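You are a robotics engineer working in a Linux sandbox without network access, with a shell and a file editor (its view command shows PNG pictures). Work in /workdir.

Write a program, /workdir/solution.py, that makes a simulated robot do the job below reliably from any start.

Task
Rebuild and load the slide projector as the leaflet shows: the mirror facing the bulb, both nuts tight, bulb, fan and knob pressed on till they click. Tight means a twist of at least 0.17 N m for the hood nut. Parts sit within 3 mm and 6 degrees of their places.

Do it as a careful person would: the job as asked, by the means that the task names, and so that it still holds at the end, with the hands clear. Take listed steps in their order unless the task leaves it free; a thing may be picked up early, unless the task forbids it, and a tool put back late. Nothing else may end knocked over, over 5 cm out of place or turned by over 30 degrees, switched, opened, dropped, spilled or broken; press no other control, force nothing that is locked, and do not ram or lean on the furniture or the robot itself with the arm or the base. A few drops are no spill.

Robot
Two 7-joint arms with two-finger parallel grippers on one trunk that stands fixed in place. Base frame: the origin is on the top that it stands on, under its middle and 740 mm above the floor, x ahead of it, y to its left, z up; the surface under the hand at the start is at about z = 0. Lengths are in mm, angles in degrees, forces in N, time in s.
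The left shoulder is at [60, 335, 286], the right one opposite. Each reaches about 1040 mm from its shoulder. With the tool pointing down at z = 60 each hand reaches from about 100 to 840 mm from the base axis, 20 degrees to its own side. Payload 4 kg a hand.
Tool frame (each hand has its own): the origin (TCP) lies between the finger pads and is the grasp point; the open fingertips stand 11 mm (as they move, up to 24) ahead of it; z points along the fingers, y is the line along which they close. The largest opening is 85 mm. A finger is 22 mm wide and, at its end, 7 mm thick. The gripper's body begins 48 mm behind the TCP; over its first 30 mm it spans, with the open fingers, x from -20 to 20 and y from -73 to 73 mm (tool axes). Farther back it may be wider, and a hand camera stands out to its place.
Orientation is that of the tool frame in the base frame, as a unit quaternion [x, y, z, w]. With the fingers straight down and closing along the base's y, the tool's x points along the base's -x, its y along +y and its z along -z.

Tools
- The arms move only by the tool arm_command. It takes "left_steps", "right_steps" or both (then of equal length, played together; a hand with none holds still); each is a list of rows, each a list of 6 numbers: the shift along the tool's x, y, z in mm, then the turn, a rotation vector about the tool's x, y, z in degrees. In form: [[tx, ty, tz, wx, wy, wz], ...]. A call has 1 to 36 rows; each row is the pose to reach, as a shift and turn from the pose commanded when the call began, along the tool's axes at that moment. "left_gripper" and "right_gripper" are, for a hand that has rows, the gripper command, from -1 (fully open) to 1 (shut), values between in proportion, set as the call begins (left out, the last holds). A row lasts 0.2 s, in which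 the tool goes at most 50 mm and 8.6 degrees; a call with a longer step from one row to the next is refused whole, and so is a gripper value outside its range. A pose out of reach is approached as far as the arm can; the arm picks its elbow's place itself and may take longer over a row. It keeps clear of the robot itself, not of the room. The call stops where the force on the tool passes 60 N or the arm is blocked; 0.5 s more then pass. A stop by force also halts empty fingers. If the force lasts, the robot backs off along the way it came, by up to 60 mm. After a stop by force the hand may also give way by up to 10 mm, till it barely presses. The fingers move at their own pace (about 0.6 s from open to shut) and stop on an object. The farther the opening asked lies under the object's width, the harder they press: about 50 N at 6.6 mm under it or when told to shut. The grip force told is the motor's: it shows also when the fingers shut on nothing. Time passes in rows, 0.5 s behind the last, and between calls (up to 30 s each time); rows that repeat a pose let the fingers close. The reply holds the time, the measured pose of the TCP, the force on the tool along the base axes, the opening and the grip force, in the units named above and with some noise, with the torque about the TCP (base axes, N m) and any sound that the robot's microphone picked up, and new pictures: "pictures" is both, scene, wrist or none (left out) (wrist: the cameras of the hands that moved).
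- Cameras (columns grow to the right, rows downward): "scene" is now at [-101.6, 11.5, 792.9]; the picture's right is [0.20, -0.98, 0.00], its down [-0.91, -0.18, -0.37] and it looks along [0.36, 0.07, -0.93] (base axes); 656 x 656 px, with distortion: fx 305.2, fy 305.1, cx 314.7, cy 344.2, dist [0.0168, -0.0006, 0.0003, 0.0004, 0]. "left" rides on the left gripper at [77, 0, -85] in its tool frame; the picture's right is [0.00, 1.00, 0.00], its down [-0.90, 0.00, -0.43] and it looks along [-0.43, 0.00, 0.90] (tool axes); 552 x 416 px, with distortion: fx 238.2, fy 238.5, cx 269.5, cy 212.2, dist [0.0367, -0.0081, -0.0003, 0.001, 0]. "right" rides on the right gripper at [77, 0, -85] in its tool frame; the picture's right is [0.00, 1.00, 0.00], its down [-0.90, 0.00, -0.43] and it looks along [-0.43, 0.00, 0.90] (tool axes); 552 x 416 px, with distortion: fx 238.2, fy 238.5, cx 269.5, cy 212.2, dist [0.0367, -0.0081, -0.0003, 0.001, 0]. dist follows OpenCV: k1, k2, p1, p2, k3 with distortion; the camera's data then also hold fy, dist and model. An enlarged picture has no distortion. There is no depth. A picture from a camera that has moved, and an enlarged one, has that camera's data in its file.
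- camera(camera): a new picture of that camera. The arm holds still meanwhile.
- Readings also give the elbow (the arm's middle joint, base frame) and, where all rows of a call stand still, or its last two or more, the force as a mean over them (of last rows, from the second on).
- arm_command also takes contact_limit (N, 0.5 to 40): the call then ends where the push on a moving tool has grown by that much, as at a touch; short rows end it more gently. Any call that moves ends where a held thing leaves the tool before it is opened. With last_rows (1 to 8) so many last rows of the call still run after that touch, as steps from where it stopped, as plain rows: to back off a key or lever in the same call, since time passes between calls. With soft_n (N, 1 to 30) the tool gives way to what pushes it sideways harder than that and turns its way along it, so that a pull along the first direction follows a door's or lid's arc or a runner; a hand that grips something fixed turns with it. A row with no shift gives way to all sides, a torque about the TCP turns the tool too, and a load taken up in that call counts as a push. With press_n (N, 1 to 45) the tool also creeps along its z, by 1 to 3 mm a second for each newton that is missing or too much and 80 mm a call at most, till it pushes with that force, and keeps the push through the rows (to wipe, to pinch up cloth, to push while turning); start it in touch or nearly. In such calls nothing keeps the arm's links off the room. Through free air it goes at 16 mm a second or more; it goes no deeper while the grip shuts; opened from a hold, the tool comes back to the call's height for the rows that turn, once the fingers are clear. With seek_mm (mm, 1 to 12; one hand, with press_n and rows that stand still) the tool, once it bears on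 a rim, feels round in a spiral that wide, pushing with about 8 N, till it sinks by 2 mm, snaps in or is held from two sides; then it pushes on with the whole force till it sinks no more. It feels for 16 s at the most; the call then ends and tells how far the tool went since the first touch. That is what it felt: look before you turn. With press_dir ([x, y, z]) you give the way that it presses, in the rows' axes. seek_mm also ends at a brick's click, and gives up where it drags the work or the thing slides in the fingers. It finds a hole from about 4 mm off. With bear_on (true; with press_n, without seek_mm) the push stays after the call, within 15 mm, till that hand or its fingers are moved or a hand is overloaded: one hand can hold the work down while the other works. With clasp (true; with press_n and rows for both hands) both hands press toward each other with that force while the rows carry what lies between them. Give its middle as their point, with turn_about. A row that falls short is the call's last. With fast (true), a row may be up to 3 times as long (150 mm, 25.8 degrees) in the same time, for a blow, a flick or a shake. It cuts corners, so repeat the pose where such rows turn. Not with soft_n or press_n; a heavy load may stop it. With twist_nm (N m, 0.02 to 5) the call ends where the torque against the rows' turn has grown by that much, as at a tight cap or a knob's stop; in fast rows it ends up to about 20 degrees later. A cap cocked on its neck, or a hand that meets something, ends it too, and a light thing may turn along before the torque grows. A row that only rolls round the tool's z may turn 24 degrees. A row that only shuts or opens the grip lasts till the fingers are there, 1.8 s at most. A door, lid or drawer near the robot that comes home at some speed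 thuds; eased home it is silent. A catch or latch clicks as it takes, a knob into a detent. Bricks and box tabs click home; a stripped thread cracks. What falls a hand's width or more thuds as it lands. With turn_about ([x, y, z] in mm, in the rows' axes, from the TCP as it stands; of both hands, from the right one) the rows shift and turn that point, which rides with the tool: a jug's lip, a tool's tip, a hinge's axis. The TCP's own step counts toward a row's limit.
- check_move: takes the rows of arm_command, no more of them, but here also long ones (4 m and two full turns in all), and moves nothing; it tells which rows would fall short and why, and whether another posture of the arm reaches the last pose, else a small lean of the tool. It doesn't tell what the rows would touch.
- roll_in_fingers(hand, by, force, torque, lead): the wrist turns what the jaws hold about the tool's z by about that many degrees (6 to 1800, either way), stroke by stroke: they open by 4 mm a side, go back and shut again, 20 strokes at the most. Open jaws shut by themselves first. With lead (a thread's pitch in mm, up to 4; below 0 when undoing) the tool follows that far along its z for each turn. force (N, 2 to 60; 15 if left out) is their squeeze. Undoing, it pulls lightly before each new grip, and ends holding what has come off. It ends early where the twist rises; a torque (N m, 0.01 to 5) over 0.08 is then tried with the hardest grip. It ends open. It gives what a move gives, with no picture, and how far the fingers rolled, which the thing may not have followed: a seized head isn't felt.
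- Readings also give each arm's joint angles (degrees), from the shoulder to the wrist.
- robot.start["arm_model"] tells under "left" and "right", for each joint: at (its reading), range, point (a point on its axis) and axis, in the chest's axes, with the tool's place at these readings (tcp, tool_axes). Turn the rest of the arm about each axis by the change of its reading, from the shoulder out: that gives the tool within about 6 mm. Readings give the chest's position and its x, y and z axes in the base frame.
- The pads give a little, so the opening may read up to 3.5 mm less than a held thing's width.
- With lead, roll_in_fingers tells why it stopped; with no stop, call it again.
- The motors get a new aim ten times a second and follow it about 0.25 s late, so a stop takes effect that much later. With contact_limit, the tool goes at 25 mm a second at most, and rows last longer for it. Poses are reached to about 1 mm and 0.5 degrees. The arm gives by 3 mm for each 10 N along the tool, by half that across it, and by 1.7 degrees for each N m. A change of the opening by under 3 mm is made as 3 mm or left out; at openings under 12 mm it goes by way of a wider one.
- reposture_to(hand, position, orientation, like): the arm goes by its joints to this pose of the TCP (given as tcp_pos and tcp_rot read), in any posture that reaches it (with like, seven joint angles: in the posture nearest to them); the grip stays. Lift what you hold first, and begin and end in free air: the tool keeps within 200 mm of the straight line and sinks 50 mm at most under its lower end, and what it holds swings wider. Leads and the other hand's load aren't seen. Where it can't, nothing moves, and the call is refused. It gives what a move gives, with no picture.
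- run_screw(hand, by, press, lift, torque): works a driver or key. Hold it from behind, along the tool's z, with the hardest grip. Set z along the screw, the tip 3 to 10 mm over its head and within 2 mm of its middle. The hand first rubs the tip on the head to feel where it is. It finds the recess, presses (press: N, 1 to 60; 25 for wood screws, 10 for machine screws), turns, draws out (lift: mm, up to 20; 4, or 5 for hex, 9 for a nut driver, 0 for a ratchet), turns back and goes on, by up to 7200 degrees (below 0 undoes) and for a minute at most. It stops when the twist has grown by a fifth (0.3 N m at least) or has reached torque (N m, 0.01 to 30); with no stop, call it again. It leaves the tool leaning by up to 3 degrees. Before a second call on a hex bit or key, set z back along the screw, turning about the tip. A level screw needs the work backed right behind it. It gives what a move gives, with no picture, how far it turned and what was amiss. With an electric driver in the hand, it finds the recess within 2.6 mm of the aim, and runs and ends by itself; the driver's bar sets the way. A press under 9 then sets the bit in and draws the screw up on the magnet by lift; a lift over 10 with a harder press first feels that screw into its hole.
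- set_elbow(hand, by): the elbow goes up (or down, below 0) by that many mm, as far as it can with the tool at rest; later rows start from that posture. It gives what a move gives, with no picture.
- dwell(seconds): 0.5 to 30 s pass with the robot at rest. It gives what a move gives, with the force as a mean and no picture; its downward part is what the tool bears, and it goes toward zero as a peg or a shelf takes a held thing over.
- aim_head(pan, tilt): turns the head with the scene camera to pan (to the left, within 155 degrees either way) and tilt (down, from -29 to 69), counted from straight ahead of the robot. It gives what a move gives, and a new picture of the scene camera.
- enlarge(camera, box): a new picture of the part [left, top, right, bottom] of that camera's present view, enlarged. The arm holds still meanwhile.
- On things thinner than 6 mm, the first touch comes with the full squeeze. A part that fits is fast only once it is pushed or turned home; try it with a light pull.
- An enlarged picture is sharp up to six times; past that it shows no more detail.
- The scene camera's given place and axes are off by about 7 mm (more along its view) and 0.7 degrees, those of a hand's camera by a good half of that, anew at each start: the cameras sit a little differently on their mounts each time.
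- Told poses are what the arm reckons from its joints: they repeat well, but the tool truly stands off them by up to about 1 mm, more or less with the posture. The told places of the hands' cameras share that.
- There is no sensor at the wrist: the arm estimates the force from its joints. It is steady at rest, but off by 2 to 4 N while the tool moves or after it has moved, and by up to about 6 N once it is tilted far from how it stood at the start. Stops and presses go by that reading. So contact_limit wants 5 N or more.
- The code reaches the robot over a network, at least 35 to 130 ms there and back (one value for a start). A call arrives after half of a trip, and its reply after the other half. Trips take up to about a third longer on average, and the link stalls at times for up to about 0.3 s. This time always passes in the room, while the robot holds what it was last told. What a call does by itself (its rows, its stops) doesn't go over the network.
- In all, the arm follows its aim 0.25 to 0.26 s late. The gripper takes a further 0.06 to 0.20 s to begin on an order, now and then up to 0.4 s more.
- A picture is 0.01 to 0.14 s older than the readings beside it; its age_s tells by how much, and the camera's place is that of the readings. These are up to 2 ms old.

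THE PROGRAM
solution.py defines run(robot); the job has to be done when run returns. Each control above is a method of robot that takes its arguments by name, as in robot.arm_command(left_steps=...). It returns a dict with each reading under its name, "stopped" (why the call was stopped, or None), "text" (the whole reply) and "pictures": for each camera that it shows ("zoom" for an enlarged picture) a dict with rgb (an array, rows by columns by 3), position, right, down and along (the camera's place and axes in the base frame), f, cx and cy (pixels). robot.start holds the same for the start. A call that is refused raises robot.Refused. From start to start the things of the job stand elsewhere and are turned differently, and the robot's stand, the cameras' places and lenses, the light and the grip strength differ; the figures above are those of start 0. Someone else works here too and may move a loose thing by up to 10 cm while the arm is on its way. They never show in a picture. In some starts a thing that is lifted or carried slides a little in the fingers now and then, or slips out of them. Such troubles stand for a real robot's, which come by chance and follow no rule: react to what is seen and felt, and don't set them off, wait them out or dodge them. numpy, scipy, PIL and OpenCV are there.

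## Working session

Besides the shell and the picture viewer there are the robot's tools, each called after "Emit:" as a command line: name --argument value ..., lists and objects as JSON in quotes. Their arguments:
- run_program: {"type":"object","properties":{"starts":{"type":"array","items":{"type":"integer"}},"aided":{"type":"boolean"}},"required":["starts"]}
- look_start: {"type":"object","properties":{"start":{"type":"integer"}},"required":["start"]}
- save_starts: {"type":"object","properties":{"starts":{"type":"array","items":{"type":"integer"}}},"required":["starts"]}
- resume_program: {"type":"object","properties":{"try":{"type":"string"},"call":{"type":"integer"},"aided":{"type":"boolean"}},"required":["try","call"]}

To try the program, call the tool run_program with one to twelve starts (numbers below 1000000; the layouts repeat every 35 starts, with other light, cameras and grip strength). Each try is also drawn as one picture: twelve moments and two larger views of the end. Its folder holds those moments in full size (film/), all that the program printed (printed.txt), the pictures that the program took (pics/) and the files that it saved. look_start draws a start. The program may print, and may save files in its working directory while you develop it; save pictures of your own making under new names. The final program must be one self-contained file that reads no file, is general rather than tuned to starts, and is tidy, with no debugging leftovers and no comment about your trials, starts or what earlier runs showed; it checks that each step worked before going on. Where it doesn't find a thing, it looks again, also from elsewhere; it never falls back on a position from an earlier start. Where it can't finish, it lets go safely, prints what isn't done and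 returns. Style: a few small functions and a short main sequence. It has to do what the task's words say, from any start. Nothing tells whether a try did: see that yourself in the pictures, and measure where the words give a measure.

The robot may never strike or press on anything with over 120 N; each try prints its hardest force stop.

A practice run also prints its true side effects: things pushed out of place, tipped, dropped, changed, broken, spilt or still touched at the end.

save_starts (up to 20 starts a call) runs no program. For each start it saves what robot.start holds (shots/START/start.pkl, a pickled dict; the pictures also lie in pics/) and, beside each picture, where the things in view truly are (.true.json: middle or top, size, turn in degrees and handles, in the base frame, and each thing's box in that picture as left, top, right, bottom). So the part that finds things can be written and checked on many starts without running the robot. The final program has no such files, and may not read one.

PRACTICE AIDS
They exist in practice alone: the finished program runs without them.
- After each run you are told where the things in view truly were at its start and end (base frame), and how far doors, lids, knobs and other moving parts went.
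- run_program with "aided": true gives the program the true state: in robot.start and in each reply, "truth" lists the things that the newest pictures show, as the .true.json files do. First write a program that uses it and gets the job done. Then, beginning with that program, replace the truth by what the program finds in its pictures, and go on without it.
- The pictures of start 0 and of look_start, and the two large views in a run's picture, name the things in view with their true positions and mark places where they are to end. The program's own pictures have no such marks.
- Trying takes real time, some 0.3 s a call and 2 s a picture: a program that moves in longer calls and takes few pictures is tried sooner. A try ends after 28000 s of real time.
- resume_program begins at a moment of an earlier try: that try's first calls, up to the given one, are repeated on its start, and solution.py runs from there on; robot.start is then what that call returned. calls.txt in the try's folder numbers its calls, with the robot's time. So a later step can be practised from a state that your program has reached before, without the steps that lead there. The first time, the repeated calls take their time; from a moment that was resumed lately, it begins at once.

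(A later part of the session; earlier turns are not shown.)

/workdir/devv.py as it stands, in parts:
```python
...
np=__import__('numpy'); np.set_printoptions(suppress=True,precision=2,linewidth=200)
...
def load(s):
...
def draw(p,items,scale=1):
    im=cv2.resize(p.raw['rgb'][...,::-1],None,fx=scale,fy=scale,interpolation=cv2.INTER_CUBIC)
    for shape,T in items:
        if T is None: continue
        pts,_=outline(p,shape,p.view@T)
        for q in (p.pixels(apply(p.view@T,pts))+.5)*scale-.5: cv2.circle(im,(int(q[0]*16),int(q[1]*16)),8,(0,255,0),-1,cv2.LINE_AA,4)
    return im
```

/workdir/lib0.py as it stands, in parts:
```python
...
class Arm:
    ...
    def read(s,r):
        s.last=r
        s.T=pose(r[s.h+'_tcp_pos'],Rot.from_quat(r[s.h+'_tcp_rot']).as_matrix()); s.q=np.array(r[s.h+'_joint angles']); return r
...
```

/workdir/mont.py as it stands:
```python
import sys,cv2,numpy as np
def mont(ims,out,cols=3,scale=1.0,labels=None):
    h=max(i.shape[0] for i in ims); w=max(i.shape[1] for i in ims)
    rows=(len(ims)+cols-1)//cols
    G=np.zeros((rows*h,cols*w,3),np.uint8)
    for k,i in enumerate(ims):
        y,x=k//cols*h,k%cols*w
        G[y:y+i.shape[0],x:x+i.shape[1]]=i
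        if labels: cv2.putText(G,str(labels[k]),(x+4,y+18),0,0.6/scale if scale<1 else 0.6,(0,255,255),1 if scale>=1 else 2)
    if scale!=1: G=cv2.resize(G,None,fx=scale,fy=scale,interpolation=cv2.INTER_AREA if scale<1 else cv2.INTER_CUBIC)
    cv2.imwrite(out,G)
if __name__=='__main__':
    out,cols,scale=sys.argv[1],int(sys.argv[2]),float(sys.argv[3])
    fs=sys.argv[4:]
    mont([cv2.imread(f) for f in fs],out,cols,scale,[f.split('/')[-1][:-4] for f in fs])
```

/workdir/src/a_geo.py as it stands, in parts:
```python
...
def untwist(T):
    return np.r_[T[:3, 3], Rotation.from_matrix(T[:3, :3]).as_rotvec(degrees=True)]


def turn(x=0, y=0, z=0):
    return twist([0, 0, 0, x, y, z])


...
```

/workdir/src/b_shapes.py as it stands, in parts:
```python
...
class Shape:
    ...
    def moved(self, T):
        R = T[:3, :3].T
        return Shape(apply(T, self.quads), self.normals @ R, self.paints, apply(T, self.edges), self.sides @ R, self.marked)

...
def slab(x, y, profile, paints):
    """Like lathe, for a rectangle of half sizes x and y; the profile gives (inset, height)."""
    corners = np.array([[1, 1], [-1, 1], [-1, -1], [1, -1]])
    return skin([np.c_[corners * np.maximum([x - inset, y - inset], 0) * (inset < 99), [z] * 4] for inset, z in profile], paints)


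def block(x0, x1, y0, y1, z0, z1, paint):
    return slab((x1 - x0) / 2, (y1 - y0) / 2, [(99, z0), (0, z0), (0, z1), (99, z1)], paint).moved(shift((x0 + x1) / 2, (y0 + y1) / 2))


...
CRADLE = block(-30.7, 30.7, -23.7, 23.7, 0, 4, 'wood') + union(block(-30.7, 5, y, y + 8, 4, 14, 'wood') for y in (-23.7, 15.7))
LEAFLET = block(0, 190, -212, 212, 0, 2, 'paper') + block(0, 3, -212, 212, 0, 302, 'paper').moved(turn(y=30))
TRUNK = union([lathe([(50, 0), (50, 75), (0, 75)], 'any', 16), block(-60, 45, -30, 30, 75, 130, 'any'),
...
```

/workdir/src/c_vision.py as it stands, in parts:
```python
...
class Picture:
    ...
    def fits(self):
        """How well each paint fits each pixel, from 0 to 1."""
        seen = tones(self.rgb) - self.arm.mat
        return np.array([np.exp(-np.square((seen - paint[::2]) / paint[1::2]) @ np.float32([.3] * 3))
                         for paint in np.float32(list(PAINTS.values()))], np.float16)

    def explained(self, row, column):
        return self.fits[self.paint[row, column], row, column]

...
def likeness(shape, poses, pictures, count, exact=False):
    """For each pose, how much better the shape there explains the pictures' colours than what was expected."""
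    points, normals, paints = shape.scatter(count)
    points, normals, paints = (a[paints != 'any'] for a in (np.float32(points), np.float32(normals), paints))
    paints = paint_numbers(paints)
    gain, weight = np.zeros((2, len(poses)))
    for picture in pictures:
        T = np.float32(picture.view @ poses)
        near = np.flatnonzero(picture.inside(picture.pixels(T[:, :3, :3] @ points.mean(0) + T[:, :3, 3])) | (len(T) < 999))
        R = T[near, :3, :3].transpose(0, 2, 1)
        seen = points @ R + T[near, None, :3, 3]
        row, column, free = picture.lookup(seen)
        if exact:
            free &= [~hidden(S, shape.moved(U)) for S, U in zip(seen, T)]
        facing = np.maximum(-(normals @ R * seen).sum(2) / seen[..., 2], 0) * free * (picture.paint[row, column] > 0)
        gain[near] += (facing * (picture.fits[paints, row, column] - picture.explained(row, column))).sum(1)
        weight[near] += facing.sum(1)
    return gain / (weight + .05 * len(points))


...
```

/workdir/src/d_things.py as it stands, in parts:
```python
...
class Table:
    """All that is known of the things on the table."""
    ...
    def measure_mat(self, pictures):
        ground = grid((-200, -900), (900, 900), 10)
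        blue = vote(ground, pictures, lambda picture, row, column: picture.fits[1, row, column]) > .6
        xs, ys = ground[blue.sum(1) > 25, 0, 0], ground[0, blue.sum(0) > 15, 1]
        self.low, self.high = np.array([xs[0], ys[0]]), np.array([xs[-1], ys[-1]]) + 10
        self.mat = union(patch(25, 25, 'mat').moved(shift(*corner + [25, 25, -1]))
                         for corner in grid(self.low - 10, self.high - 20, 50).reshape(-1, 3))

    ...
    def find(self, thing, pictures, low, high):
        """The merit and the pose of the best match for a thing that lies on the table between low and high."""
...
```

```bash
cd /workdir; cat src/d_things.py; cat devv.py; cat t1.py; cat t7.py; cat solution.py
```

```text
# ---------------------------------------------------------------- the things

class Thing:
    """Something on the table. It lies loose or rides on a base: another thing or a hand."""

    def __init__(self, name, shape, rests=(np.eye(4),), spins=(np.eye(4),), grips=(), edges=None, gap=3, yaws=(0, 360)):
        self.name, self.shape, self.rests, self.spins, self.grips = name, shape, rests, spins, grips
        self.edges, self.yaws = edges or shape, yaws
        self.cloud = np.r_[shape.scatter(gap=gap)[0], shape.corners]
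        self.base = self.local = None

    @property
    def pose(self):
        return self.local if self.base is None else self.base.pose @ self.local

    def put(self, pose, base=None):
        self.base, self.local = base, pose if base is None or pose is None else inv(base.pose) @ pose

    def rides(self, other):
        return self is other or self.base is other or isinstance(self.base, Thing) and self.base.rides(other)


class Grip:
    """A way to hold a part: the tool's pose in the part's frame, with the fingertips depth past a point."""

    def __init__(self, point, width, depth, yaw=0, tilt=0, cost=0, drop=0):
        self.tool = shift(*point) @ down(yaw, tilt) @ shift(z=depth - fingertip(width))
        self.width, self.cost, self.drop = width, cost, drop


def grips(point, width, depth, yaws=(0,), tilts=(0, 12, -12, 25, -25), cost=0, drop=0):
    return [Grip(point, width, depth - 7 * abs(np.sin(np.radians(tilt))), yaw, tilt, cost + abs(tilt) / 10, drop)
            for yaw in yaws for tilt in tilts]


ROUND = [turn(z=a) for a in range(0, 360, 15)]
EITHER_WAY = [np.eye(4), turn(z=180)]


def slide(colour):
    return Thing(f'{colour} slide', SLIDES[colour], spins=EITHER_WAY,
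                 grips=grips((0, 0, 18), 50, 7) + grips((0, 0, 20), 3, 4, (90,), cost=3, drop=4))


def optic(name, shape, spins=EITHER_WAY):
    return Thing(name, shape, spins=spins, grips=grips((0, 0, 17), 6, 5, (90, -90)) + grips((0, 0, 16), 46, 7, (0, 180), cost=1))


class Table:
    """All that is known of the things on the table."""

    def __init__(self):
        self.trunk = Thing('trunk', TRUNK, gap=8)
        self.trunk.put(np.eye(4))
        self.mat = None
        self.body = Thing('body', BASE + FITTINGS, edges=FITTINGS)
        self.leaflet = Thing('leaflet', LEAFLET, gap=7, yaws=(-30, 30))
        self.slide_rack, self.optic_rack = Thing('slide rack', SLIDE_RACK), Thing('optics rack', OPTIC_RACK)
        self.fixtures = [Thing('cradle', CRADLE), Thing('stand', STAND, spins=ROUND)]
        self.fan = Thing('fan', FAN, spins=ROUND, grips=grips((0, 0, 26), 16, 8))
        self.bulb = Thing('bulb', BULB, [shift(z=9) @ turn(y=90) @ shift(z=-23)], ROUND,
                          [Grip((0, 0, 35), 18, .5, 0, tilt, abs(abs(tilt) - 45) / 10) for tilt in (45, -45, 35, -35, 55, -55)])
        self.optics = [optic('mirror', MIRROR, EITHER_WAY[:1]), optic('rear condenser', CONDENSER),
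                       optic('heat filter', FILTER), optic('front condenser', CONDENSER)]
        self.hood = Thing('hood', HOOD, grips=grips((0, 0, 73), 24, 8, (0, 180)))
        self.nuts = [Thing(f'{which} nut', NUT, spins=ROUND, grips=grips((0, 0, 10), 24.5, 5.5)) for which in ('rear', 'front')]
        self.knob = Thing('knob', KNOB, spins=ROUND, grips=grips((0, 0, 12), 28, 8))
        self.lens = Thing('lens', LENS, [shift(z=22.9) @ turn(y=-4.7)], grips=grips((23, 0, 0), 46.9, 10, (0, 180)))
        self.magazine = Thing('magazine', MAGAZINE, spins=EITHER_WAY, grips=grips((0, 0, 22), 57.1, 4, tilts=(0, 10, -10), drop=5))
        self.slides = [slide(colour) for colour in SLIDES]
        self.loose = [self.body, self.leaflet, self.hood, self.slide_rack, self.optic_rack, self.magazine,
                      *self.fixtures, self.fan, self.lens, self.bulb, *self.nuts, self.knob]
        self.racks = {self.slide_rack: (self.slides, SLIDE_RACK_SLOTS, 31), self.optic_rack: (self.optics, OPTIC_RACK_SLOTS, 29)}

    def known(self, but=()):
        return [thing for thing in (self.trunk, *self.loose, *self.optics, *self.slides)
                if thing.local is not None and not any(thing.rides(other) for other in but)]

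    def expect(self, pictures, but):
        """Let the pictures expect the mat and all known things but some."""
        shapes = [self.mat] + [thing.shape.moved(thing.pose) for thing in self.known(but)]
        for picture in pictures:
            picture.expect(shapes)

    def cloud(self, but=()):
        return np.vstack([apply(thing.pose, thing.cloud) for thing in self.known(but)])

    def measure_mat(self, pictures):
        ground = grid((-200, -900), (900, 900), 10)
        blue = vote(ground, pictures, lambda picture, row, column: picture.fits[1, row, column]) > .6
        xs, ys = ground[blue.sum(1) > 25, 0, 0], ground[0, blue.sum(0) > 15, 1]
        self.low, self.high = np.array([xs[0], ys[0]]), np.array([xs[-1], ys[-1]]) + 10
        self.mat = union(patch(25, 25, 'mat').moved(shift(*corner + [25, 25, -1]))
                         for corner in grid(self.low - 10, self.high - 20, 50).reshape(-1, 3))

    def figure(self, thing):
        """The shape that a thing shows together with what rides on it."""
        if thing in self.racks and thing.local is None:
            plates, slots, height = self.racks[thing]
            return union([thing.shape] + [plates[0].shape.painted('any').moved(shift(x, 0, height)) for x in slots])
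        return union([thing.shape] + [other.shape.moved(inv(thing.pose) @ other.pose)
                                      for other in self.known() if other is not thing and other.rides(thing)])

    def find(self, thing, pictures, low, high):
        """The merit and the pose of the best match for a thing that lies on the table between low and high."""
        self.expect(pictures, [thing])
        shape, matches = self.figure(thing), [(0, None)]
        for rest in thing.rests:
            corners = apply(rest, shape.corners)
            middle, size = corners.mean(0), np.ptp(corners[:, :2], axis=0)
            step = np.clip(size.min() / 5, 4, 20)
            spots = grid(low, high, step, middle[2]).reshape(-1, 3)
            spots = spots[vote(spots, pictures, lambda picture, row, column: 1 - picture.explained(row, column)) > .25]
            angle = np.degrees(step / size.max())
            yaws = [0] if thing.spins is ROUND and rest[2, 2] > .99 else np.arange(*thing.yaws, 2 * angle)
            seeds = np.array([turn(z=yaw) @ shift(*-middle) @ rest for yaw in yaws])[None].repeat(len(spots), 0)
            seeds[..., :3, 3] += spots[:, None]
            if len(spots):
                poses = list(search(shape, seeds.reshape(-1, 4, 4), pictures, [step / 2, step / 2, 0, 0, 0, angle]))
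                poses += [poses[0] @ inv(rest) @ turn(z=180) @ rest] * (np.ptp(thing.yaws) > 180)
                matches += [judge(shape, pose, pictures, [4, 4, .3, .05, .05, 6], (6, 4, 3, 2, 1.5)) for pose in poses]
        return max(matches, key=lambda match: match[0])

    def sort_plates(self, rack, pictures):
        """Tell by their colours which plate stands in which slot of a rack."""
        plates, slots, height = self.racks[rack]
        places = rack.pose @ np.array([shift(x, 0, height) for x in slots])
        self.expect(pictures, plates)
        rims = [patch(plate.shape.corners[:, 0].max() - .5, 20, plate.shape.paints[0]).moved(shift(z=plate.shape.corners[:, 2].max()))
                for plate in plates]
        rating = [likeness(rim, places, pictures, 40) for rim in rims]
        for plate, slot in zip(plates, linear_sum_assignment(rating, maximize=True)[1]):
            plate.put(places[slot], rack)

    def take_stock(self, pictures, things):
        """Find these things on the table, the clearest first. Gives those that are still missing."""
        matches = {}
        for thing in things:
            matches[thing] = self.find(thing, pictures, self.low, self.high)
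            if np.ptp(thing.shape.corners, axis=0).max() > 100:
                self.accept(thing, matches.pop(thing), pictures)
        while matches:
            thing = max(matches, key=lambda thing: matches[thing][0])
            if self.accept(thing, matches.pop(thing), pictures):
                for other, (_, pose) in matches.items():
                    if pose is not None and norm(pose[:3, 3] - thing.pose[:3, 3]) < 60:
                        matches[other] = self.find(other, pictures, self.low, self.high)
        return [thing for thing in things if thing.local is None]

    def accept(self, thing, match, pictures):
        merit, pose = match
        log('match', thing.name, merit, pose)  #dev
        if merit > .75:
            fresh = thing.local is None
            thing.put(pose)
            if fresh and thing in self.racks:
                self.sort_plates(thing, pictures)
        return merit > .75


def judge(shape, pose, pictures, spread, reaches):
    """Fit a shape's edges from pose on, by steps along the base's axes. Gives the match's merit and its pose."""
    def stepped(x):
        return at(pose[:3, 3] + x[:3], turn(*x[3:]) @ pose)

    x, _, share = align(shape, pictures, lambda x, picture: picture.view @ stepped(x), spread, reaches)
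    poses = stepped(x)[None]
    return share + likeness(shape, poses, pictures, 600, True)[0] - spill(shape, poses, pictures)[0] / 2, poses[0]
import pickle,sys,time,glob
sys.path.insert(0,'/workdir')
np=__import__('numpy'); np.set_printoptions(suppress=True,precision=2,linewidth=200)
for f in sorted(glob.glob('/workdir/src/[a-d]_*.py')): exec(compile(open(f).read(),f,'exec'))
from mont import mont
CAMERA = shift(77, 0, -85) @ turn(y=-25.55) @ turn(z=90)
class FakeArm:
    def __init__(s,h): s.hand=h; s.eye=CAMERA.copy(); s.opening=85
def load(s):
    V,tr=pickle.load(open(f'/workdir/runs/01{0 if s<2 else 1}_start{s}/views.pkl','rb'))
    arms={h:FakeArm(h) for h in ('left','right')}; P=[]; truth={}
    for v in V:
        for t in v[5] or []: truth[(t['name'],tuple(t['centre']))]=t
        if v[1]=='scene': continue
        A=arms[v[1]]; A.pose=v[2]; p=Picture(v[4],A); p.name=v[0]; p.raw=v[4]; P.append(p)
    for A in arms.values(): A.mat=mat_tone([p for p in P if p.arm is A and p.name=='survey'])
    for t in tr['start']: truth[(t['name'],tuple(t['centre']))]=t
    return arms,P,list(truth.values())
def draw(p,items,scale=1):
    im=cv2.resize(p.raw['rgb'][...,::-1],None,fx=scale,fy=scale,interpolation=cv2.INTER_CUBIC)
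    for shape,T in items:
        if T is None: continue
        pts,_=outline(p,shape,p.view@T)
        for q in (p.pixels(apply(p.view@T,pts))+.5)*scale-.5: cv2.circle(im,(int(q[0]*16),int(q[1]*16)),8,(0,255,0),-1,cv2.LINE_AA,4)
    return im
from devv import *
print(CAMERA)
out={}
rng=np.random.default_rng(0)
for s in range(12):
    arms,P,truth=load(s); b=[t for t in truth if t['name']=='projector body'][0]
    B0=shift(*b['centre'][:2])@turn(z=b['yaw'])
    for h,A in arms.items():
        t0=time.time(); ps=[p for p in P if p.arm is A and p.name=='body']
        B=B0@twist([*rng.normal(0,5,2),0,0,0,rng.normal(0,2)])
        for shape,reaches in ((BASE+FITTINGS,(20,14,10,7,5,3)),(FITTINGS,(3,2,1.5,1.2,1.2))):
            place=lambda x,p: inv(p.tool@A.eye@twist(x[:6]))@B@twist([*x[6:9],0,0,x[9]])
            x,C,q=align(shape,ps,place,[3,3,10,.5,.5,.5,10,10,1,3],reaches)
            A.eye=A.eye@twist(x[:6]); B=B@twist([*x[6:9],0,0,x[9]])
        res=np.array([align(FITTINGS,[p],lambda x,p:p.view@B@twist([*x,0,0,0,0]),[1,1],(1.2,1.2))[0] for p in ps])
        print(s,h,len(ps),untwist(inv(CAMERA)@A.eye),(B[:3,3]-B0[:3,3]),untwist(inv(B0)@B)[5].round(2),round(q,2),np.sqrt(np.diag(C))[[0,1,2,8]],res.std(0),round(time.time()-t0,1))
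        out[s,h]=A.eye,B
pickle.dump(out,open('calib.pkl','wb'))
from devv import *
import devv
cal=pickle.load(open('calib.pkl','rb')); GT=pickle.load(open('gt.pkl','rb'))
R=[]
devv.log=lambda *a: R.append(f'{a[1][:9]} {a[2]:.2f}')
alias={'body':'projector body','hood':'lamp hood','slide rack':'srack','optics rack':'orack','magazine':'slide magazine','fan':'orange fan','lens':'projection lens','bulb':'projector bulb','knob':'focus knob','mirror':'red-framed mirror','heat filter':'green heat filter',**{c+' slide':c+' photo slide' for c in SLIDES}}
for s in map(int,sys.argv[1:]):
    arms,P,truth=load(s); P=[p for p in P if p.name=='survey']
    for h in arms: arms[h].eye=cal[s,h][0]
    t0=time.time(); W=Table(); W.measure_mat(P); R.clear(); miss=W.take_stock(P,W.loose)
    print(s,W.low,W.high,round(time.time()-t0),[m.name for m in miss],*R)
    for t in W.known():
        g=[U for m,U in GT[s] if m==alias.get(t.name)]
        if g and norm(g[0][:2,3]-t.pose[:2,3])>5: print('   ERR',t.name,t.pose[:2,3],g[0][:2,3])
        if g and t.name in('body','hood') and abs(untwist(t.pose@inv(g[0]))[5])>5: print('   YAW',t.name)
    print('   small',*[t.pose[:2,3].round() for t in (*W.nuts,W.knob) if t.local is not None])
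import sys; sys.path.insert(0,'/workdir'); sys.path.insert(0,'/workdir/src')
from a_geo import *
import pickle
from lib0 import Arm, CAM
L=open('log.txt','w')
def log(*a): print(*a,file=L,flush=True)
def rep(A,G):
    q=joints(1 if A.h=='left' else -1,G)[0]
    try: A.read(A.r.reposture_to(hand=A.h,position=G[:3,3].tolist(),orientation=Rotation.from_matrix(G[:3,:3]).as_quat().tolist(),like=np.clip(q,-170,170).tolist()))
    except A.r.Refused as e: log('refused',e,q.round()); return False
    log(A.h,q.round(),A.q,A.err(G),A.last['t'],A.last['stopped']); return True
def run(robot):
    views=[]
    arms={h:Arm(robot,h) for h in ('left','right')}
    truth={'start':robot.start.get('truth')}
    def shot(A,name,box):
        r=robot.enlarge(camera=A.h,box=box); views.append((name,A.h,A.T.copy(),A.q.copy(),r['pictures']['zoom'],r.get('truth')))
    for h,s in (('left',1),('right',-1)): rep(arms[h],at([300,600*s,400],down(180-70*s)))
    r=robot.aim_head(pan=0,tilt=55); views.append(('scene','scene',None,None,r['pictures']['scene'],r.get('truth')))
    p=r['pictures']['scene']; d=np.array([570,70,90])-p['position']; u=p['cx']+p['f']*d@p['right']/(d@p['along']); v=p['cy']+p['f']*d@p['down']/(d@p['along'])
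    for w in (130,70):
        r=robot.enlarge(camera='scene',box=[int(u-w),int(v-w),int(u+w),int(v+w)]); views.append(('leaflet','scene',None,None,r['pictures']['zoom'],r.get('truth')))
    B=[t for t in robot.start['truth'] if t['name']=='projector body'][0]; bc=np.array([*B['centre'][:2],50])
    for h,s in (('left',1),('right',-1)):
        A=arms[h]
        for (x,y,yaw) in ((380,450*s,180+90*s),(380,30*s,180+90*s),(330,200*s,180)):
            G=down(yaw,9); G[:3,3]=np.array([x,y,500])-apply(G,CAM[:3,3])
            if rep(A,G):
                shot(A,'survey',[0,0,331,250]); shot(A,'survey',[221,0,552,250])
        az=np.degrees(np.arctan2(bc[1]-335*s,bc[0]-60))
        for dy,tilt,dist in ((-100,10,400),(-100,-10,330),(0,25,330),(0,0,400),(100,10,330),(100,-10,400)):
            G=down(az+180+dy,tilt); C=G@CAM; ray=C[:3,:3]@np.array([0,-.365,1]); ray/=norm(ray)
            G[:3,3]=bc-ray*dist-C[:3,3]
            q,span=joints(s,G)
            if not 250<span<725 or abs(q[5])>115 or G[0,3]>520: log('skip',q.round(),span,G[:3,3]); continue
            if rep(A,G): shot(A,'body',[104,0,435,250])
        rep(A,at([300,600*s,400],down(180-70*s)))
    pickle.dump((views,truth),open('views.pkl','wb'))
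```

View /workdir/start0/pics/000_scene.png

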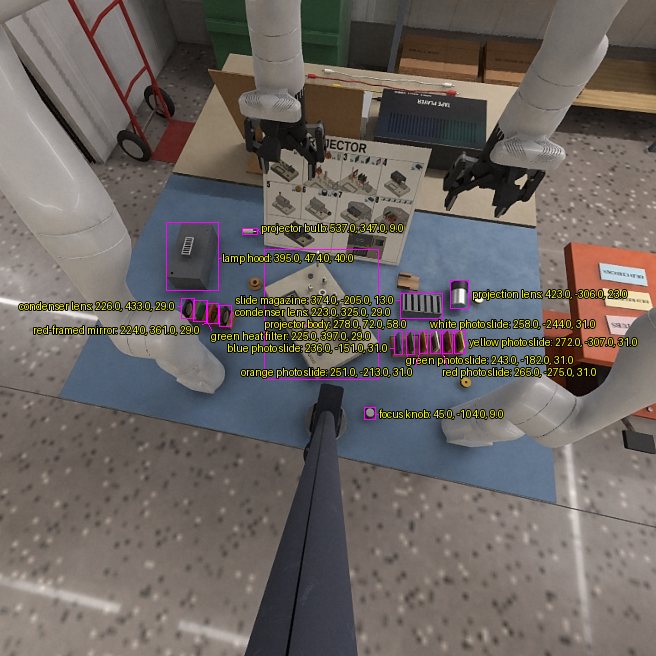

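```bash
cd /workdir; cat lib0.py mont.py; ls runs runs/011_start2 runs/011_start2/* | head -80; ls shots; python3 - <<'E'
import re
s=open('src/d_things.py').read()
s=s.replace("poses += [poses[0] @ inv(rest) @ turn(z=180) @ rest] * (np.ptp(thing.yaws) > 180)","poses += [poses[0] @ inv(rest) @ turn(z=180) @ rest] * int(np.ptp(thing.yaws) > 180)")
open('src/d_things.py','w').write(s)
E
(OMP_NUM_THREADS=1 python3 t7.py 0 1 2 3 4 5 > tmp/t7a.txt 2>&1 &) ; (OMP_NUM_THREADS=1 python3 t7.py 6 7 8 9 10 11 > tmp/t7b.txt 2>&1 &)
```

```text
import numpy as np, pickle
from scipy.spatial.transform import Rotation as Rot
def pose(p=(0,0,0), R=np.eye(3)):
    T=np.eye(4); T[:3,:3]=R; T[:3,3]=p; return T
def rot(ax,deg): return Rot.from_euler(ax,deg,degrees=True).as_matrix()
DOWN=rot('y',180)
def tool(p,yaw=0,tilt=0): return pose(p,rot('z',yaw)@DOWN@rot('y',tilt))
CAM=pose([77,0,-85],np.array([[0,1,0],[-0.9022,0,-0.4313],[-0.4313,0,0.9022]]).T)
class Arm:
    def __init__(s,robot,h):
        s.r=robot; s.h=h; s.read(robot.start)
    def read(s,r):
        s.last=r
        s.T=pose(r[s.h+'_tcp_pos'],Rot.from_quat(r[s.h+'_tcp_rot']).as_matrix()); s.q=np.array(r[s.h+'_joint angles']); return r
    def rows(s,G,v=45,w=8,hold=0):
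        D=np.linalg.inv(s.T)@G; rv=Rot.from_matrix(D[:3,:3]).as_rotvec(degrees=True)
        n=int(max(1,np.ceil(np.linalg.norm(D[:3,3])/v),np.ceil(np.linalg.norm(rv)/w)))
        return [list(map(float,np.r_[D[:3,3],rv]*min(1,(i+1)/n))) for i in range(n+hold)]
    def move(s,G,v=45,w=8,hold=0,grip=None,**k):
        rows=s.rows(G,v,w,hold)
        if grip is not None: k[s.h+'_gripper']=grip
        r=s.read(s.r.arm_command(**{s.h+'_steps':rows[:36]},**k))
        if len(rows)>36 and not r['stopped']: return s.move(G,v,w,hold)
        return r
    def err(s,G):
        D=np.linalg.inv(G)@s.T
        return np.round(np.r_[s.T[:3,3]-G[:3,3],Rot.from_matrix(D[:3,:3]).as_rotvec(degrees=True)],2)
    def look_pose(s,target,dist,yaw,tilt=25.55):
        T=tool([0,0,0],yaw,tilt); C=T@CAM
        T[:3,3]=np.array(target)-C[:3,2]*dist-C[:3,3]; return T
    def zoom(s,z=2.0,c=(269.5,212.2)):
        w,h=552/z/2,416/z/2
        return s.r.enlarge(camera=s.h,box=[max(0,int(c[0]-w)),max(0,int(c[1]-h)),min(552,int(c[0]+w)),min(416,int(c[1]+h))])
def ik(h,T):
    s=1 if h=='left' else -1
    v=T[:3,3]-309.5*T[:3,2]-[60,335*s,286]; d=np.linalg.norm(v)
    if not 245<d<733: return None
    az=np.degrees(np.arctan2(v[1],v[0]))
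    j4=180-np.degrees(np.arccos((421**2+314.4**2-d*d)/(2*421*314.4)))
    j2=np.degrees(np.arccos(v[2]/d)-np.arccos((421**2+d*d-314.4**2)/(2*421*d)))
    a,j6,c=Rot.from_matrix((rot('z',az)@rot('y',j2+j4)).T@T[:3,:3]@rot('z',180)).as_euler('ZYZ',degrees=True)
    return np.array([-s*az,j2,0,j4,s*a,j6,s*c])
def go(A,G):
    q=ik(A.h,G)
    if q is None: print('no ik'); return None
    t=A.last['t']
    try:
        r=A.read(A.r.reposture_to(hand=A.h,position=G[:3,3].tolist(),orientation=Rot.from_matrix(G[:3,:3]).as_quat().tolist(),like=np.clip(q,-170,170).tolist()))
    except A.r.Refused as e:
        print('refused',e,q.round()); return None
    print(A.h,'go',q.round(),A.q,A.err(G),round(r['t']-t,1),r['stopped'])
    return r
import sys,cv2,numpy as np
def mont(ims,out,cols=3,scale=1.0,labels=None):
    h=max(i.shape[0] for i in ims); w=max(i.shape[1] for i in ims)
    rows=(len(ims)+cols-1)//cols
    G=np.zeros((rows*h,cols*w,3),np.uint8)
    for k,i in enumerate(ims):
        y,x=k//cols*h,k%cols*w
        G[y:y+i.shape[0],x:x+i.shape[1]]=i
        if labels: cv2.putText(G,str(labels[k]),(x+4,y+18),0,0.6/scale if scale<1 else 0.6,(0,255,255),1 if scale>=1 else 2)
    if scale!=1: G=cv2.resize(G,None,fx=scale,fy=scale,interpolation=cv2.INTER_AREA if scale<1 else cv2.INTER_CUBIC)
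    cv2.imwrite(out,G)
if __name__=='__main__':
    out,cols,scale=sys.argv[1],int(sys.argv[2]),float(sys.argv[3])
    fs=sys.argv[4:]
    mont([cv2.imread(f) for f in fs],out,cols,scale,[f.split('/')[-1][:-4] for f in fs])
runs/011_start2/calls.txt
runs/011_start2/film.png
runs/011_start2/log.txt
runs/011_start2/printed.txt
runs/011_start2/solution.py
runs/011_start2/views.pkl

runs:
002_start1
003_start0
004_start4
005_start4
006_start4
007_start4
008_start4
009_start4
010_start0
010_start1
011_start10
011_start11
011_start2
011_start3
011_start4
011_start5
011_start6
011_start7
011_start8
011_start9

runs/011_start2:
calls.txt
film
film.png
log.txt
pics
printed.txt
solution.py
views.pkl

runs/011_start2/film:
00_0s.png
01_18s.png
02_31s.png
03_40s.png
04_49s.png
05_67s.png
06_80s.png
07_101s.png
08_108s.png
09_117s.png
10_131s.png
11_131s.png

runs/011_start2/pics:
000_left.json
000_left.png
000_right.json
000_right.png
000_scene.json
000_scene.png
004_scene.json
004_scene.png
005_zoom.json
005_zoom.png
006_zoom.json
006_zoom.png
009_zoom.json
009_zoom.png
010_zoom.json
010_zoom.png
012_zoom.json
012_zoom.png
013_zoom.json
013_zoom.png
016_zoom.json
016_zoom.png
017_zoom.json
017_zoom.png
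020_zoom.json
020_zoom.png
0
1
10
11
2
3
4
5
6
7
8
9
```

```bash
cd /workdir; python3 mont.py tmp/m.png 2 1 runs/011_start2/pics/006_zoom.png runs/011_start2/pics/020_zoom.png; cat runs/011_start2/calls.txt | head -30; cat runs/011_start2/printed.txt | head
```

```text
1 4.5 s reposture_to
2 18.1 s reposture_to
3 19.3 s aim_head
4 19.3 s enlarge
5 19.4 s enlarge
6 30.6 s reposture_to
7 30.6 s enlarge
8 30.7 s enlarge
9 34.3 s reposture_to
10 34.4 s enlarge
11 34.4 s enlarge
12 40.3 s reposture_to
13 40.3 s enlarge
14 40.4 s enlarge
15 48.9 s reposture_to
16 49.0 s enlarge
17 51.0 s reposture_to
18 51.1 s enlarge
19 56.3 s reposture_to
20 56.4 s enlarge
21 59.8 s reposture_to
22 59.9 s enlarge
23 66.5 s reposture_to
24 66.6 s enlarge
25 68.7 s reposture_to
26 68.8 s enlarge
27 80.0 s reposture_to
28 91.2 s reposture_to
29 91.2 s enlarge
30 91.3 s enlarge
```

View /workdir/tmp/m.png

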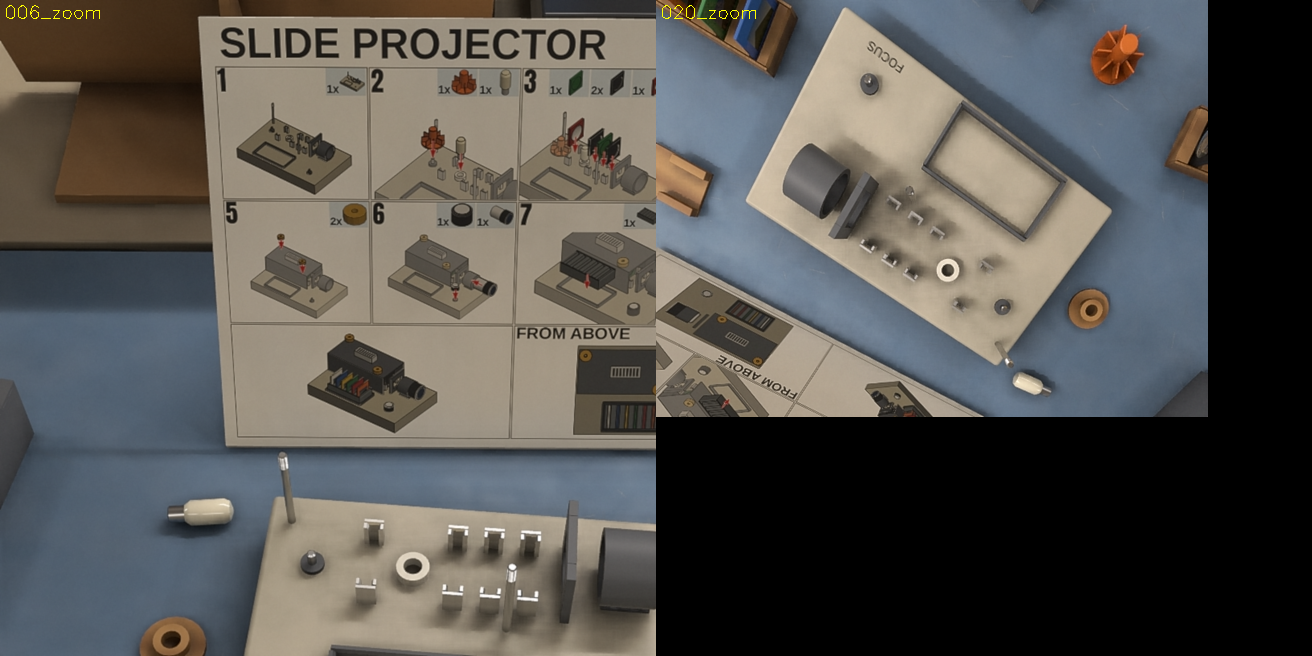

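```bash
cd /workdir; sleep 150; cat tmp/t7a.txt tmp/t7b.txt | cut -c1-330; python3 - <<'E'
import pickle,numpy as np
GT=pickle.load(open('gt.pkl','rb'))
for s in range(12):
    print(s,[(m[-6:],int(U[0,3]),int(U[1,3]),int(np.degrees(np.arctan2(U[1,0],U[0,0])))) for m,U in GT[s] if m in('projector body','lamp hood','srack','orack','slide magazine','orange fan','projection lens','projector bulb','focus knob')])
E
```

```text
0 [ -60 -540] [740 690] 46 ['bulb'] body 1.41 leaflet 0.85 hood 1.29 slide rac 1.13 optics ra 1.24 magazine 1.22 stand 1.38 front nut 1.33 fan 1.28 cradle 1.17 lens 1.12 rear nut 1.10 knob 0.91 bulb 0.71
   small [ 172. -336.] [ 429. -366.] [  45. -104.]
1 [ -60 -540] [730 690] 48 ['leaflet', 'bulb'] body 1.34 leaflet 0.71 hood 1.23 slide rac 1.30 optics ra 1.13 magazine 1.24 rear nut 1.53 stand 1.47 front nut 1.32 lens 1.19 cradle 1.16 knob 1.03 fan 0.78 bulb 0.59
   YAW hood
   small [ 425. -372.] [ 583. -410.] [ 512. -234.]
2 [ -60 -640] [740 600] 36 [] body 1.32 leaflet 1.25 hood 1.28 slide rac 1.15 optics ra 1.24 magazine 1.20 stand 1.58 bulb 1.38 front nut 1.35 rear nut 1.24 cradle 1.17 fan 1.13 lens 1.12 knob 0.95
   small [ 262. -440.] [ 196. -458.] [  69. -174.]
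3 [ -60 -490] [730 740] 36 ['rear nut'] body 1.31 leaflet 1.28 hood 1.25 slide rac 1.29 optics ra 1.07 magazine 1.40 bulb 1.38 stand 1.37 cradle 1.32 lens 1.30 front nut 1.30 fan 1.11 knob 0.96 rear nut 0.54
   YAW hood
   small [479. 144.] [ 479. -253.]
4 [ -60 -550] [740 690] 34 [] body 1.24 leaflet 0.77 hood 1.36 slide rac 1.14 optics ra 1.20 magazine 1.36 stand 1.36 cradle 1.18 rear nut 1.14 lens 1.01 knob 1.00 fan 0.99 front nut 0.92 bulb 0.76
   ERR bulb [ 517.23 -166.32] [415.33 251.08]
   small [462. -84.] [ 383. -308.] [273. -32.]
5 [ -60 -540] [740 690] 35 [] body 1.31 leaflet 1.22 hood 1.18 slide rac 1.09 optics ra 1.23 magazine 1.33 stand 1.24 bulb 1.18 cradle 1.18 rear nut 1.12 lens 1.08 front nut 1.07 fan 1.00 knob 0.85
   YAW hood
   small [ 482. -266.] [ 380. -265.] [ 515. -314.]
6 [ -60 -640] [730 600] 35 [] body 1.23 leaflet 1.09 hood 0.91 slide rac 1.18 optics ra 1.01 magazine 1.31 bulb 1.30 stand 1.28 cradle 1.22 lens 1.20 front nut 1.19 rear nut 1.01 fan 1.00 knob 0.95
   small [ 136. -159.] [457. -76.] [ 166. -295.]
7 [ -60 -440] [730 740] 35 ['leaflet', 'bulb'] body 1.32 leaflet 0.72 hood 1.08 slide rac 1.20 optics ra 1.17 magazine 1.40 stand 1.38 cradle 1.20 rear nut 1.12 lens 1.03 fan 1.01 front nut 1.00 knob 0.90 bulb 0.71
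   YAW hood
   small [ 517. -164.] [ 296. -327.] [ 401. -286.]
8 [ -60 -440] [730 760] 36 [] body 1.33 leaflet 1.21 hood 1.02 slide rac 1.20 optics ra 1.10 magazine 1.32 stand 1.28 cradle 1.19 front nut 1.19 rear nut 1.12 lens 1.08 fan 1.07 knob 1.00 bulb 0.90
   small [ 343. -288.] [ 455. -149.] [113. 160.]
9 [ -60 -540] [730 690] 38 ['leaflet', 'bulb'] body 1.24 leaflet 0.71 hood 1.21 slide rac 1.06 optics ra 1.18 magazine 1.24 stand 1.40 cradle 1.25 knob 1.06 lens 1.03 rear nut 1.01 fan 0.89 front nut 0.86 bulb 0.65
   small [ 518. -247.] [ 225. -362.] [379. -89.]
10 [ -60 -540] [740 690] 34 [] body 1.32 leaflet 1.08 hood 1.18 slide rac 1.06 optics ra 1.06 magazine 1.14 stand 1.34 knob 1.12 cradle 1.12 bulb 1.11 fan 1.10 rear nut 1.07 front nut 1.01 lens 0.78
   small [ 281. -119.] [ 296. -333.] [ 427. -447.]
11 [ -60 -540] [730 690] 34 [] body 1.31 leaflet 0.85 hood 1.28 slide rac 1.23 optics ra 1.22 magazine 1.14 stand 1.36 fan 1.30 front nut 1.27 lens 1.21 cradle 1.08 knob 1.07 rear nut 0.95 bulb 0.82
   ERR bulb [ 519.09 -156.55] [294.6  277.72]
   small [ 230. -336.] [  63. -157.] [ 416. -466.]
0 [('r body', 278, 72, -139), ('p hood', 395, 474, 7), ('n lens', 423, -306, 1), ('gazine', 374, -205, -84), ('r bulb', 540, 324, 8), ('s knob', 45, -104, 165), ('ge fan', 110, 433, 171), ('srack', 254, -229, -77), ('orack', 224, 379, -91)]
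1 [('r body', 204, 38, -89), ('p hood', 405, 420, 95), ('n lens', 427, -298, 84), ('gazine', 433, 21, 97), ('r bulb', 149, 289, -68), ('ge fan', 603, 343, 92), ('srack', 275, -251, -116), ('orack', 248, 308, -96)]
2 [('r body', 348, -25, -95), ('p hood', 452, 368, -10), ('n lens', 541, -359, -89), ('gazine', 109, -70, -105), ('r bulb', 458, 194, -176), ('ge fan', 143, 64, 69), ('srack', 287, -309, -90), ('orack', 157, 232, -80)]
3 [('r body', 230, 99, 84), ('p hood', 538, 520, 56), ('n lens', 444, -38, 0), ('gazine', 353, -156, -105), ('r bulb', 433, 207, -75), ('ge fan', 285, 319, -43), ('srack', 183, -176, -75), ('orack', 256, 469, -92)]
4 [('r body', 285, 97, 179), ('p hood', 443, 449, 35), ('n lens', 543, -381, 57), ('gazine', 310, -169, -62), ('r bulb', 415, 251, -116), ('ge fan', 164, 263, 0), ('srack', 205, -237, -90), ('orack', 265, 370, -90)]
5 [('r body', 248, 57, 176), ('p hood', 594, 387, 36), ('n lens', 409, -401, -73), ('gazine', 273, -150, -115), ('r bulb', 288, 201, -72), ('ge fan', 109, 244, 54), ('srack', 152, -206, -83), ('orack', 254, 393, -112)]
6 [('r body', 312, -32, -90), ('p hood', 529, 316, -162), ('n lens', 245, -517, -177), ('gazine', 431, -556, -133), ('r bulb', 474, 95, 132), ('ge fan', 315, 376, 67), ('srack', 280, -341, -109), ('orack', 152, 153, -73)]
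7 [('r body', 287, 187, -88), ('p hood', 546, 523, -1), ('n lens', 427, -194, -78), ('gazine', 328, -88, -86), ('ge fan', 469, 417, -111), ('s knob', 402, -286, 81), ('r bulb', 109, 421, -52), ('srack', 207, -111, -96), ('orack', 312, 503, -75)]
8 [('r body', 377, 167, -86), ('p hood', 540, 469, -78), ('n lens', 474, -240, 136), ('gazine', 347, -79, -108), ('r bulb', 233, 575, 14), ('ge fan', 317, 485, -5), ('s knob', 115, 164, -143), ('srack', 170, -115, -115), ('orack', 180, 382, -71)]
9 [('r body', 320, 90, -179), ('p hood', 586, 400, 115), ('n lens', 307, -362, 166), ('gazine', 392, -267, 89), ('r bulb', 350, 472, 130), ('ge fan', 149, 332, 62), ('srack', 284, -167, -88), ('orack', 268, 325, -79)]
10 [('r body', 330, 70, -90), ('p hood', 495, 377, -103), ('n lens', 355, -261, -133), ('gazine', 204, -404, 173), ('r bulb', 136, 36, 167), ('ge fan', 471, 186, 58), ('srack', 127, -135, -57), ('orack', 266, 412, -122)]
11 [('r body', 249, 85, -7), ('p hood', 550, 369, -154), ('n lens', 465, 40, 103), ('gazine', 500, -282, 84), ('r bulb', 294, 277, 171), ('ge fan', 378, 439, 87), ('srack', 322, -280, -73), ('orack', 247, 402, -93)]
```

```bash
cd /workdir; cat > t9.py <<'E'
from devv import *
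import devv
cal=pickle.load(open('calib.pkl','rb'))
devv.log=lambda *a: print(a[1],round(a[2],2),None if a[3] is None else (a[3][:3,3],untwist(a[3])[3:]))
ims=[]
for s in map(int,sys.argv[1:]):
    arms,P,truth=load(s); P=[p for p in P if p.name=='survey']
    for h in arms: arms[h].eye=cal[s,h][0]
    W=Table(); W.measure_mat(P); m=W.find(W.leaflet,P,W.low,W.high); print(s,m[0],m[1][:3,3],untwist(m[1])[3:],[t for t in truth if 'leaf' in t['name'] or 'instr' in t['name']])
    for k in (2,3,4,5,8,9,10,11):
        ims.append(draw(P[k],[(LEAFLET,m[1])]))
mont(ims,'tmp/m.png',4,0.8)
E
OMP_NUM_THREADS=1 python3 t9.py 1 4
```

```text
1 0.7237334662078477 [585.   -46.03   0.01] [-0.  -0.  26.7] []
4 0.7873349854079734 [544.94  15.68  -0.01] [-0.    0.    8.25] []
```

View /workdir/tmp/m.png

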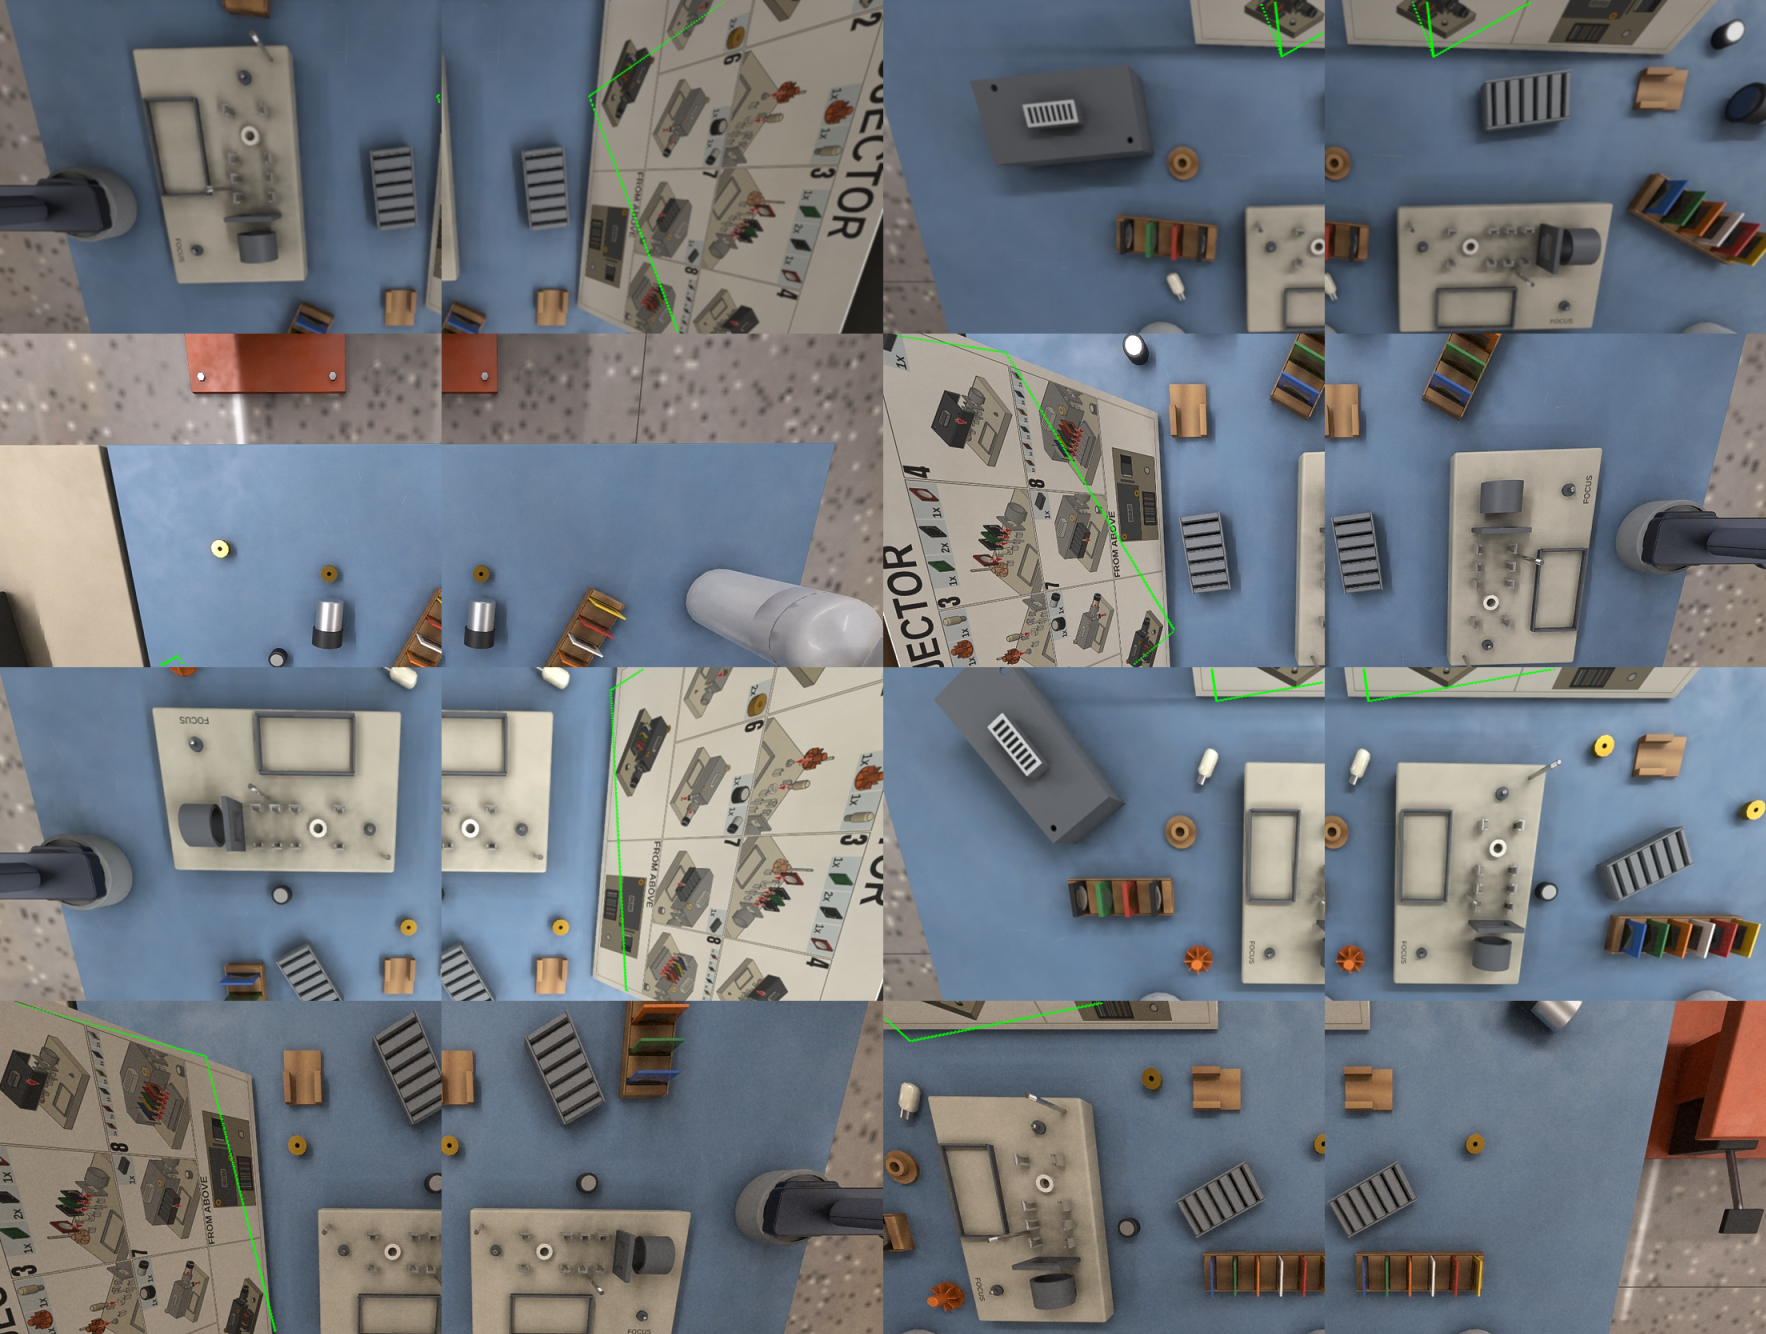

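```bash
cd /workdir; python3 - <<'E'
s=open('src/c_vision.py').read()
s=s.replace("""        facing = np.maximum(-(normals @ R * seen).sum(2) / seen[..., 2], 0) * free * (picture.paint[row, column] > 0)
        gain[near] += (facing * (picture.fits[paints, row, column] - picture.explained(row, column))).sum(1)
""","""        facing = np.maximum(-(normals @ R * seen).sum(2) / seen[..., 2], 0) * free
        better = (picture.fits[paints, row, column] - picture.explained(row, column)) * (picture.paint[row, column] > 0)
        gain[near] += (facing * better).sum(1)
""")
open('src/c_vision.py','w').write(s)
s=open('src/b_shapes.py').read()
s=s.replace("LEAFLET = block(0, 190, -212, 212, 0, 2, 'paper') + block(0, 3, -212, 212, 0, 302, 'paper').moved(turn(y=30))",
"LEAFLET = slab(1.5, 212, [(0, z) for z in np.linspace(0, 302, 16)], 'paper').moved(turn(y=30))")
open('src/b_shapes.py','w').write(s)
E
sed -i 's/    for k in (2,3,4,5,8,9,10,11):/    for k in (3,5,8):/' t9.py; OMP_NUM_THREADS=1 python3 t9.py 0 1 2 3 4 5 6 7 8 9 10 11;  OMP_NUM_THREADS=1 python3 t9.py 0 1 7 9
```

```text
0 0.85324627122951 [503.6   85.86   0.18] [-0.01  0.01  1.17] []
1 1.186099017092729 [500.08  45.08   0.08] [ 0.   -0.   -1.04] []
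2 1.1170966876506265 [525.07 -48.1   -0.01] [-0.01 -0.    0.11] []
3 0.8593754961865415 [524.22 127.61  -0.01] [ 0.   -0.   -0.19] []
4 1.0705851795980874 [519.7   48.79   0.  ] [ 0.   -0.   -0.38] []
5 1.0508667175810613 [526.16  50.1    0.03] [ 0.01 -0.   -0.09] []
6 1.1331040748337773 [522.94 -39.17   0.04] [ 0.   -0.    0.33] []
7 1.0040692004762704 [520.85 157.33   0.02] [ 0.   -0.   -0.85] []
8 1.110774271060226 [508.23 126.63   0.03] [ 0.01 -0.    2.61] []
9 1.0786910264949767 [510.06  48.27   0.02] [-0.   -0.   -1.06] []
10 1.0809651839226413 [521.83  19.54   0.02] [-0.   -0.   -0.66] []
11 1.1467081491879976 [525.73  51.32   0.09] [-0.    0.    0.36] []
0 0.85324627122951 [503.6   85.86   0.18] [-0.01  0.01  1.17] []
1 1.186099017092729 [500.08  45.08   0.08] [ 0.   -0.   -1.04] []
7 1.0049589865891229 [520.86 157.34   0.02] [ 0.   -0.   -0.85] []
9 1.180958461473217 [507.29  47.73  -0.07] [ 0.01 -0.   -0.45] []
```

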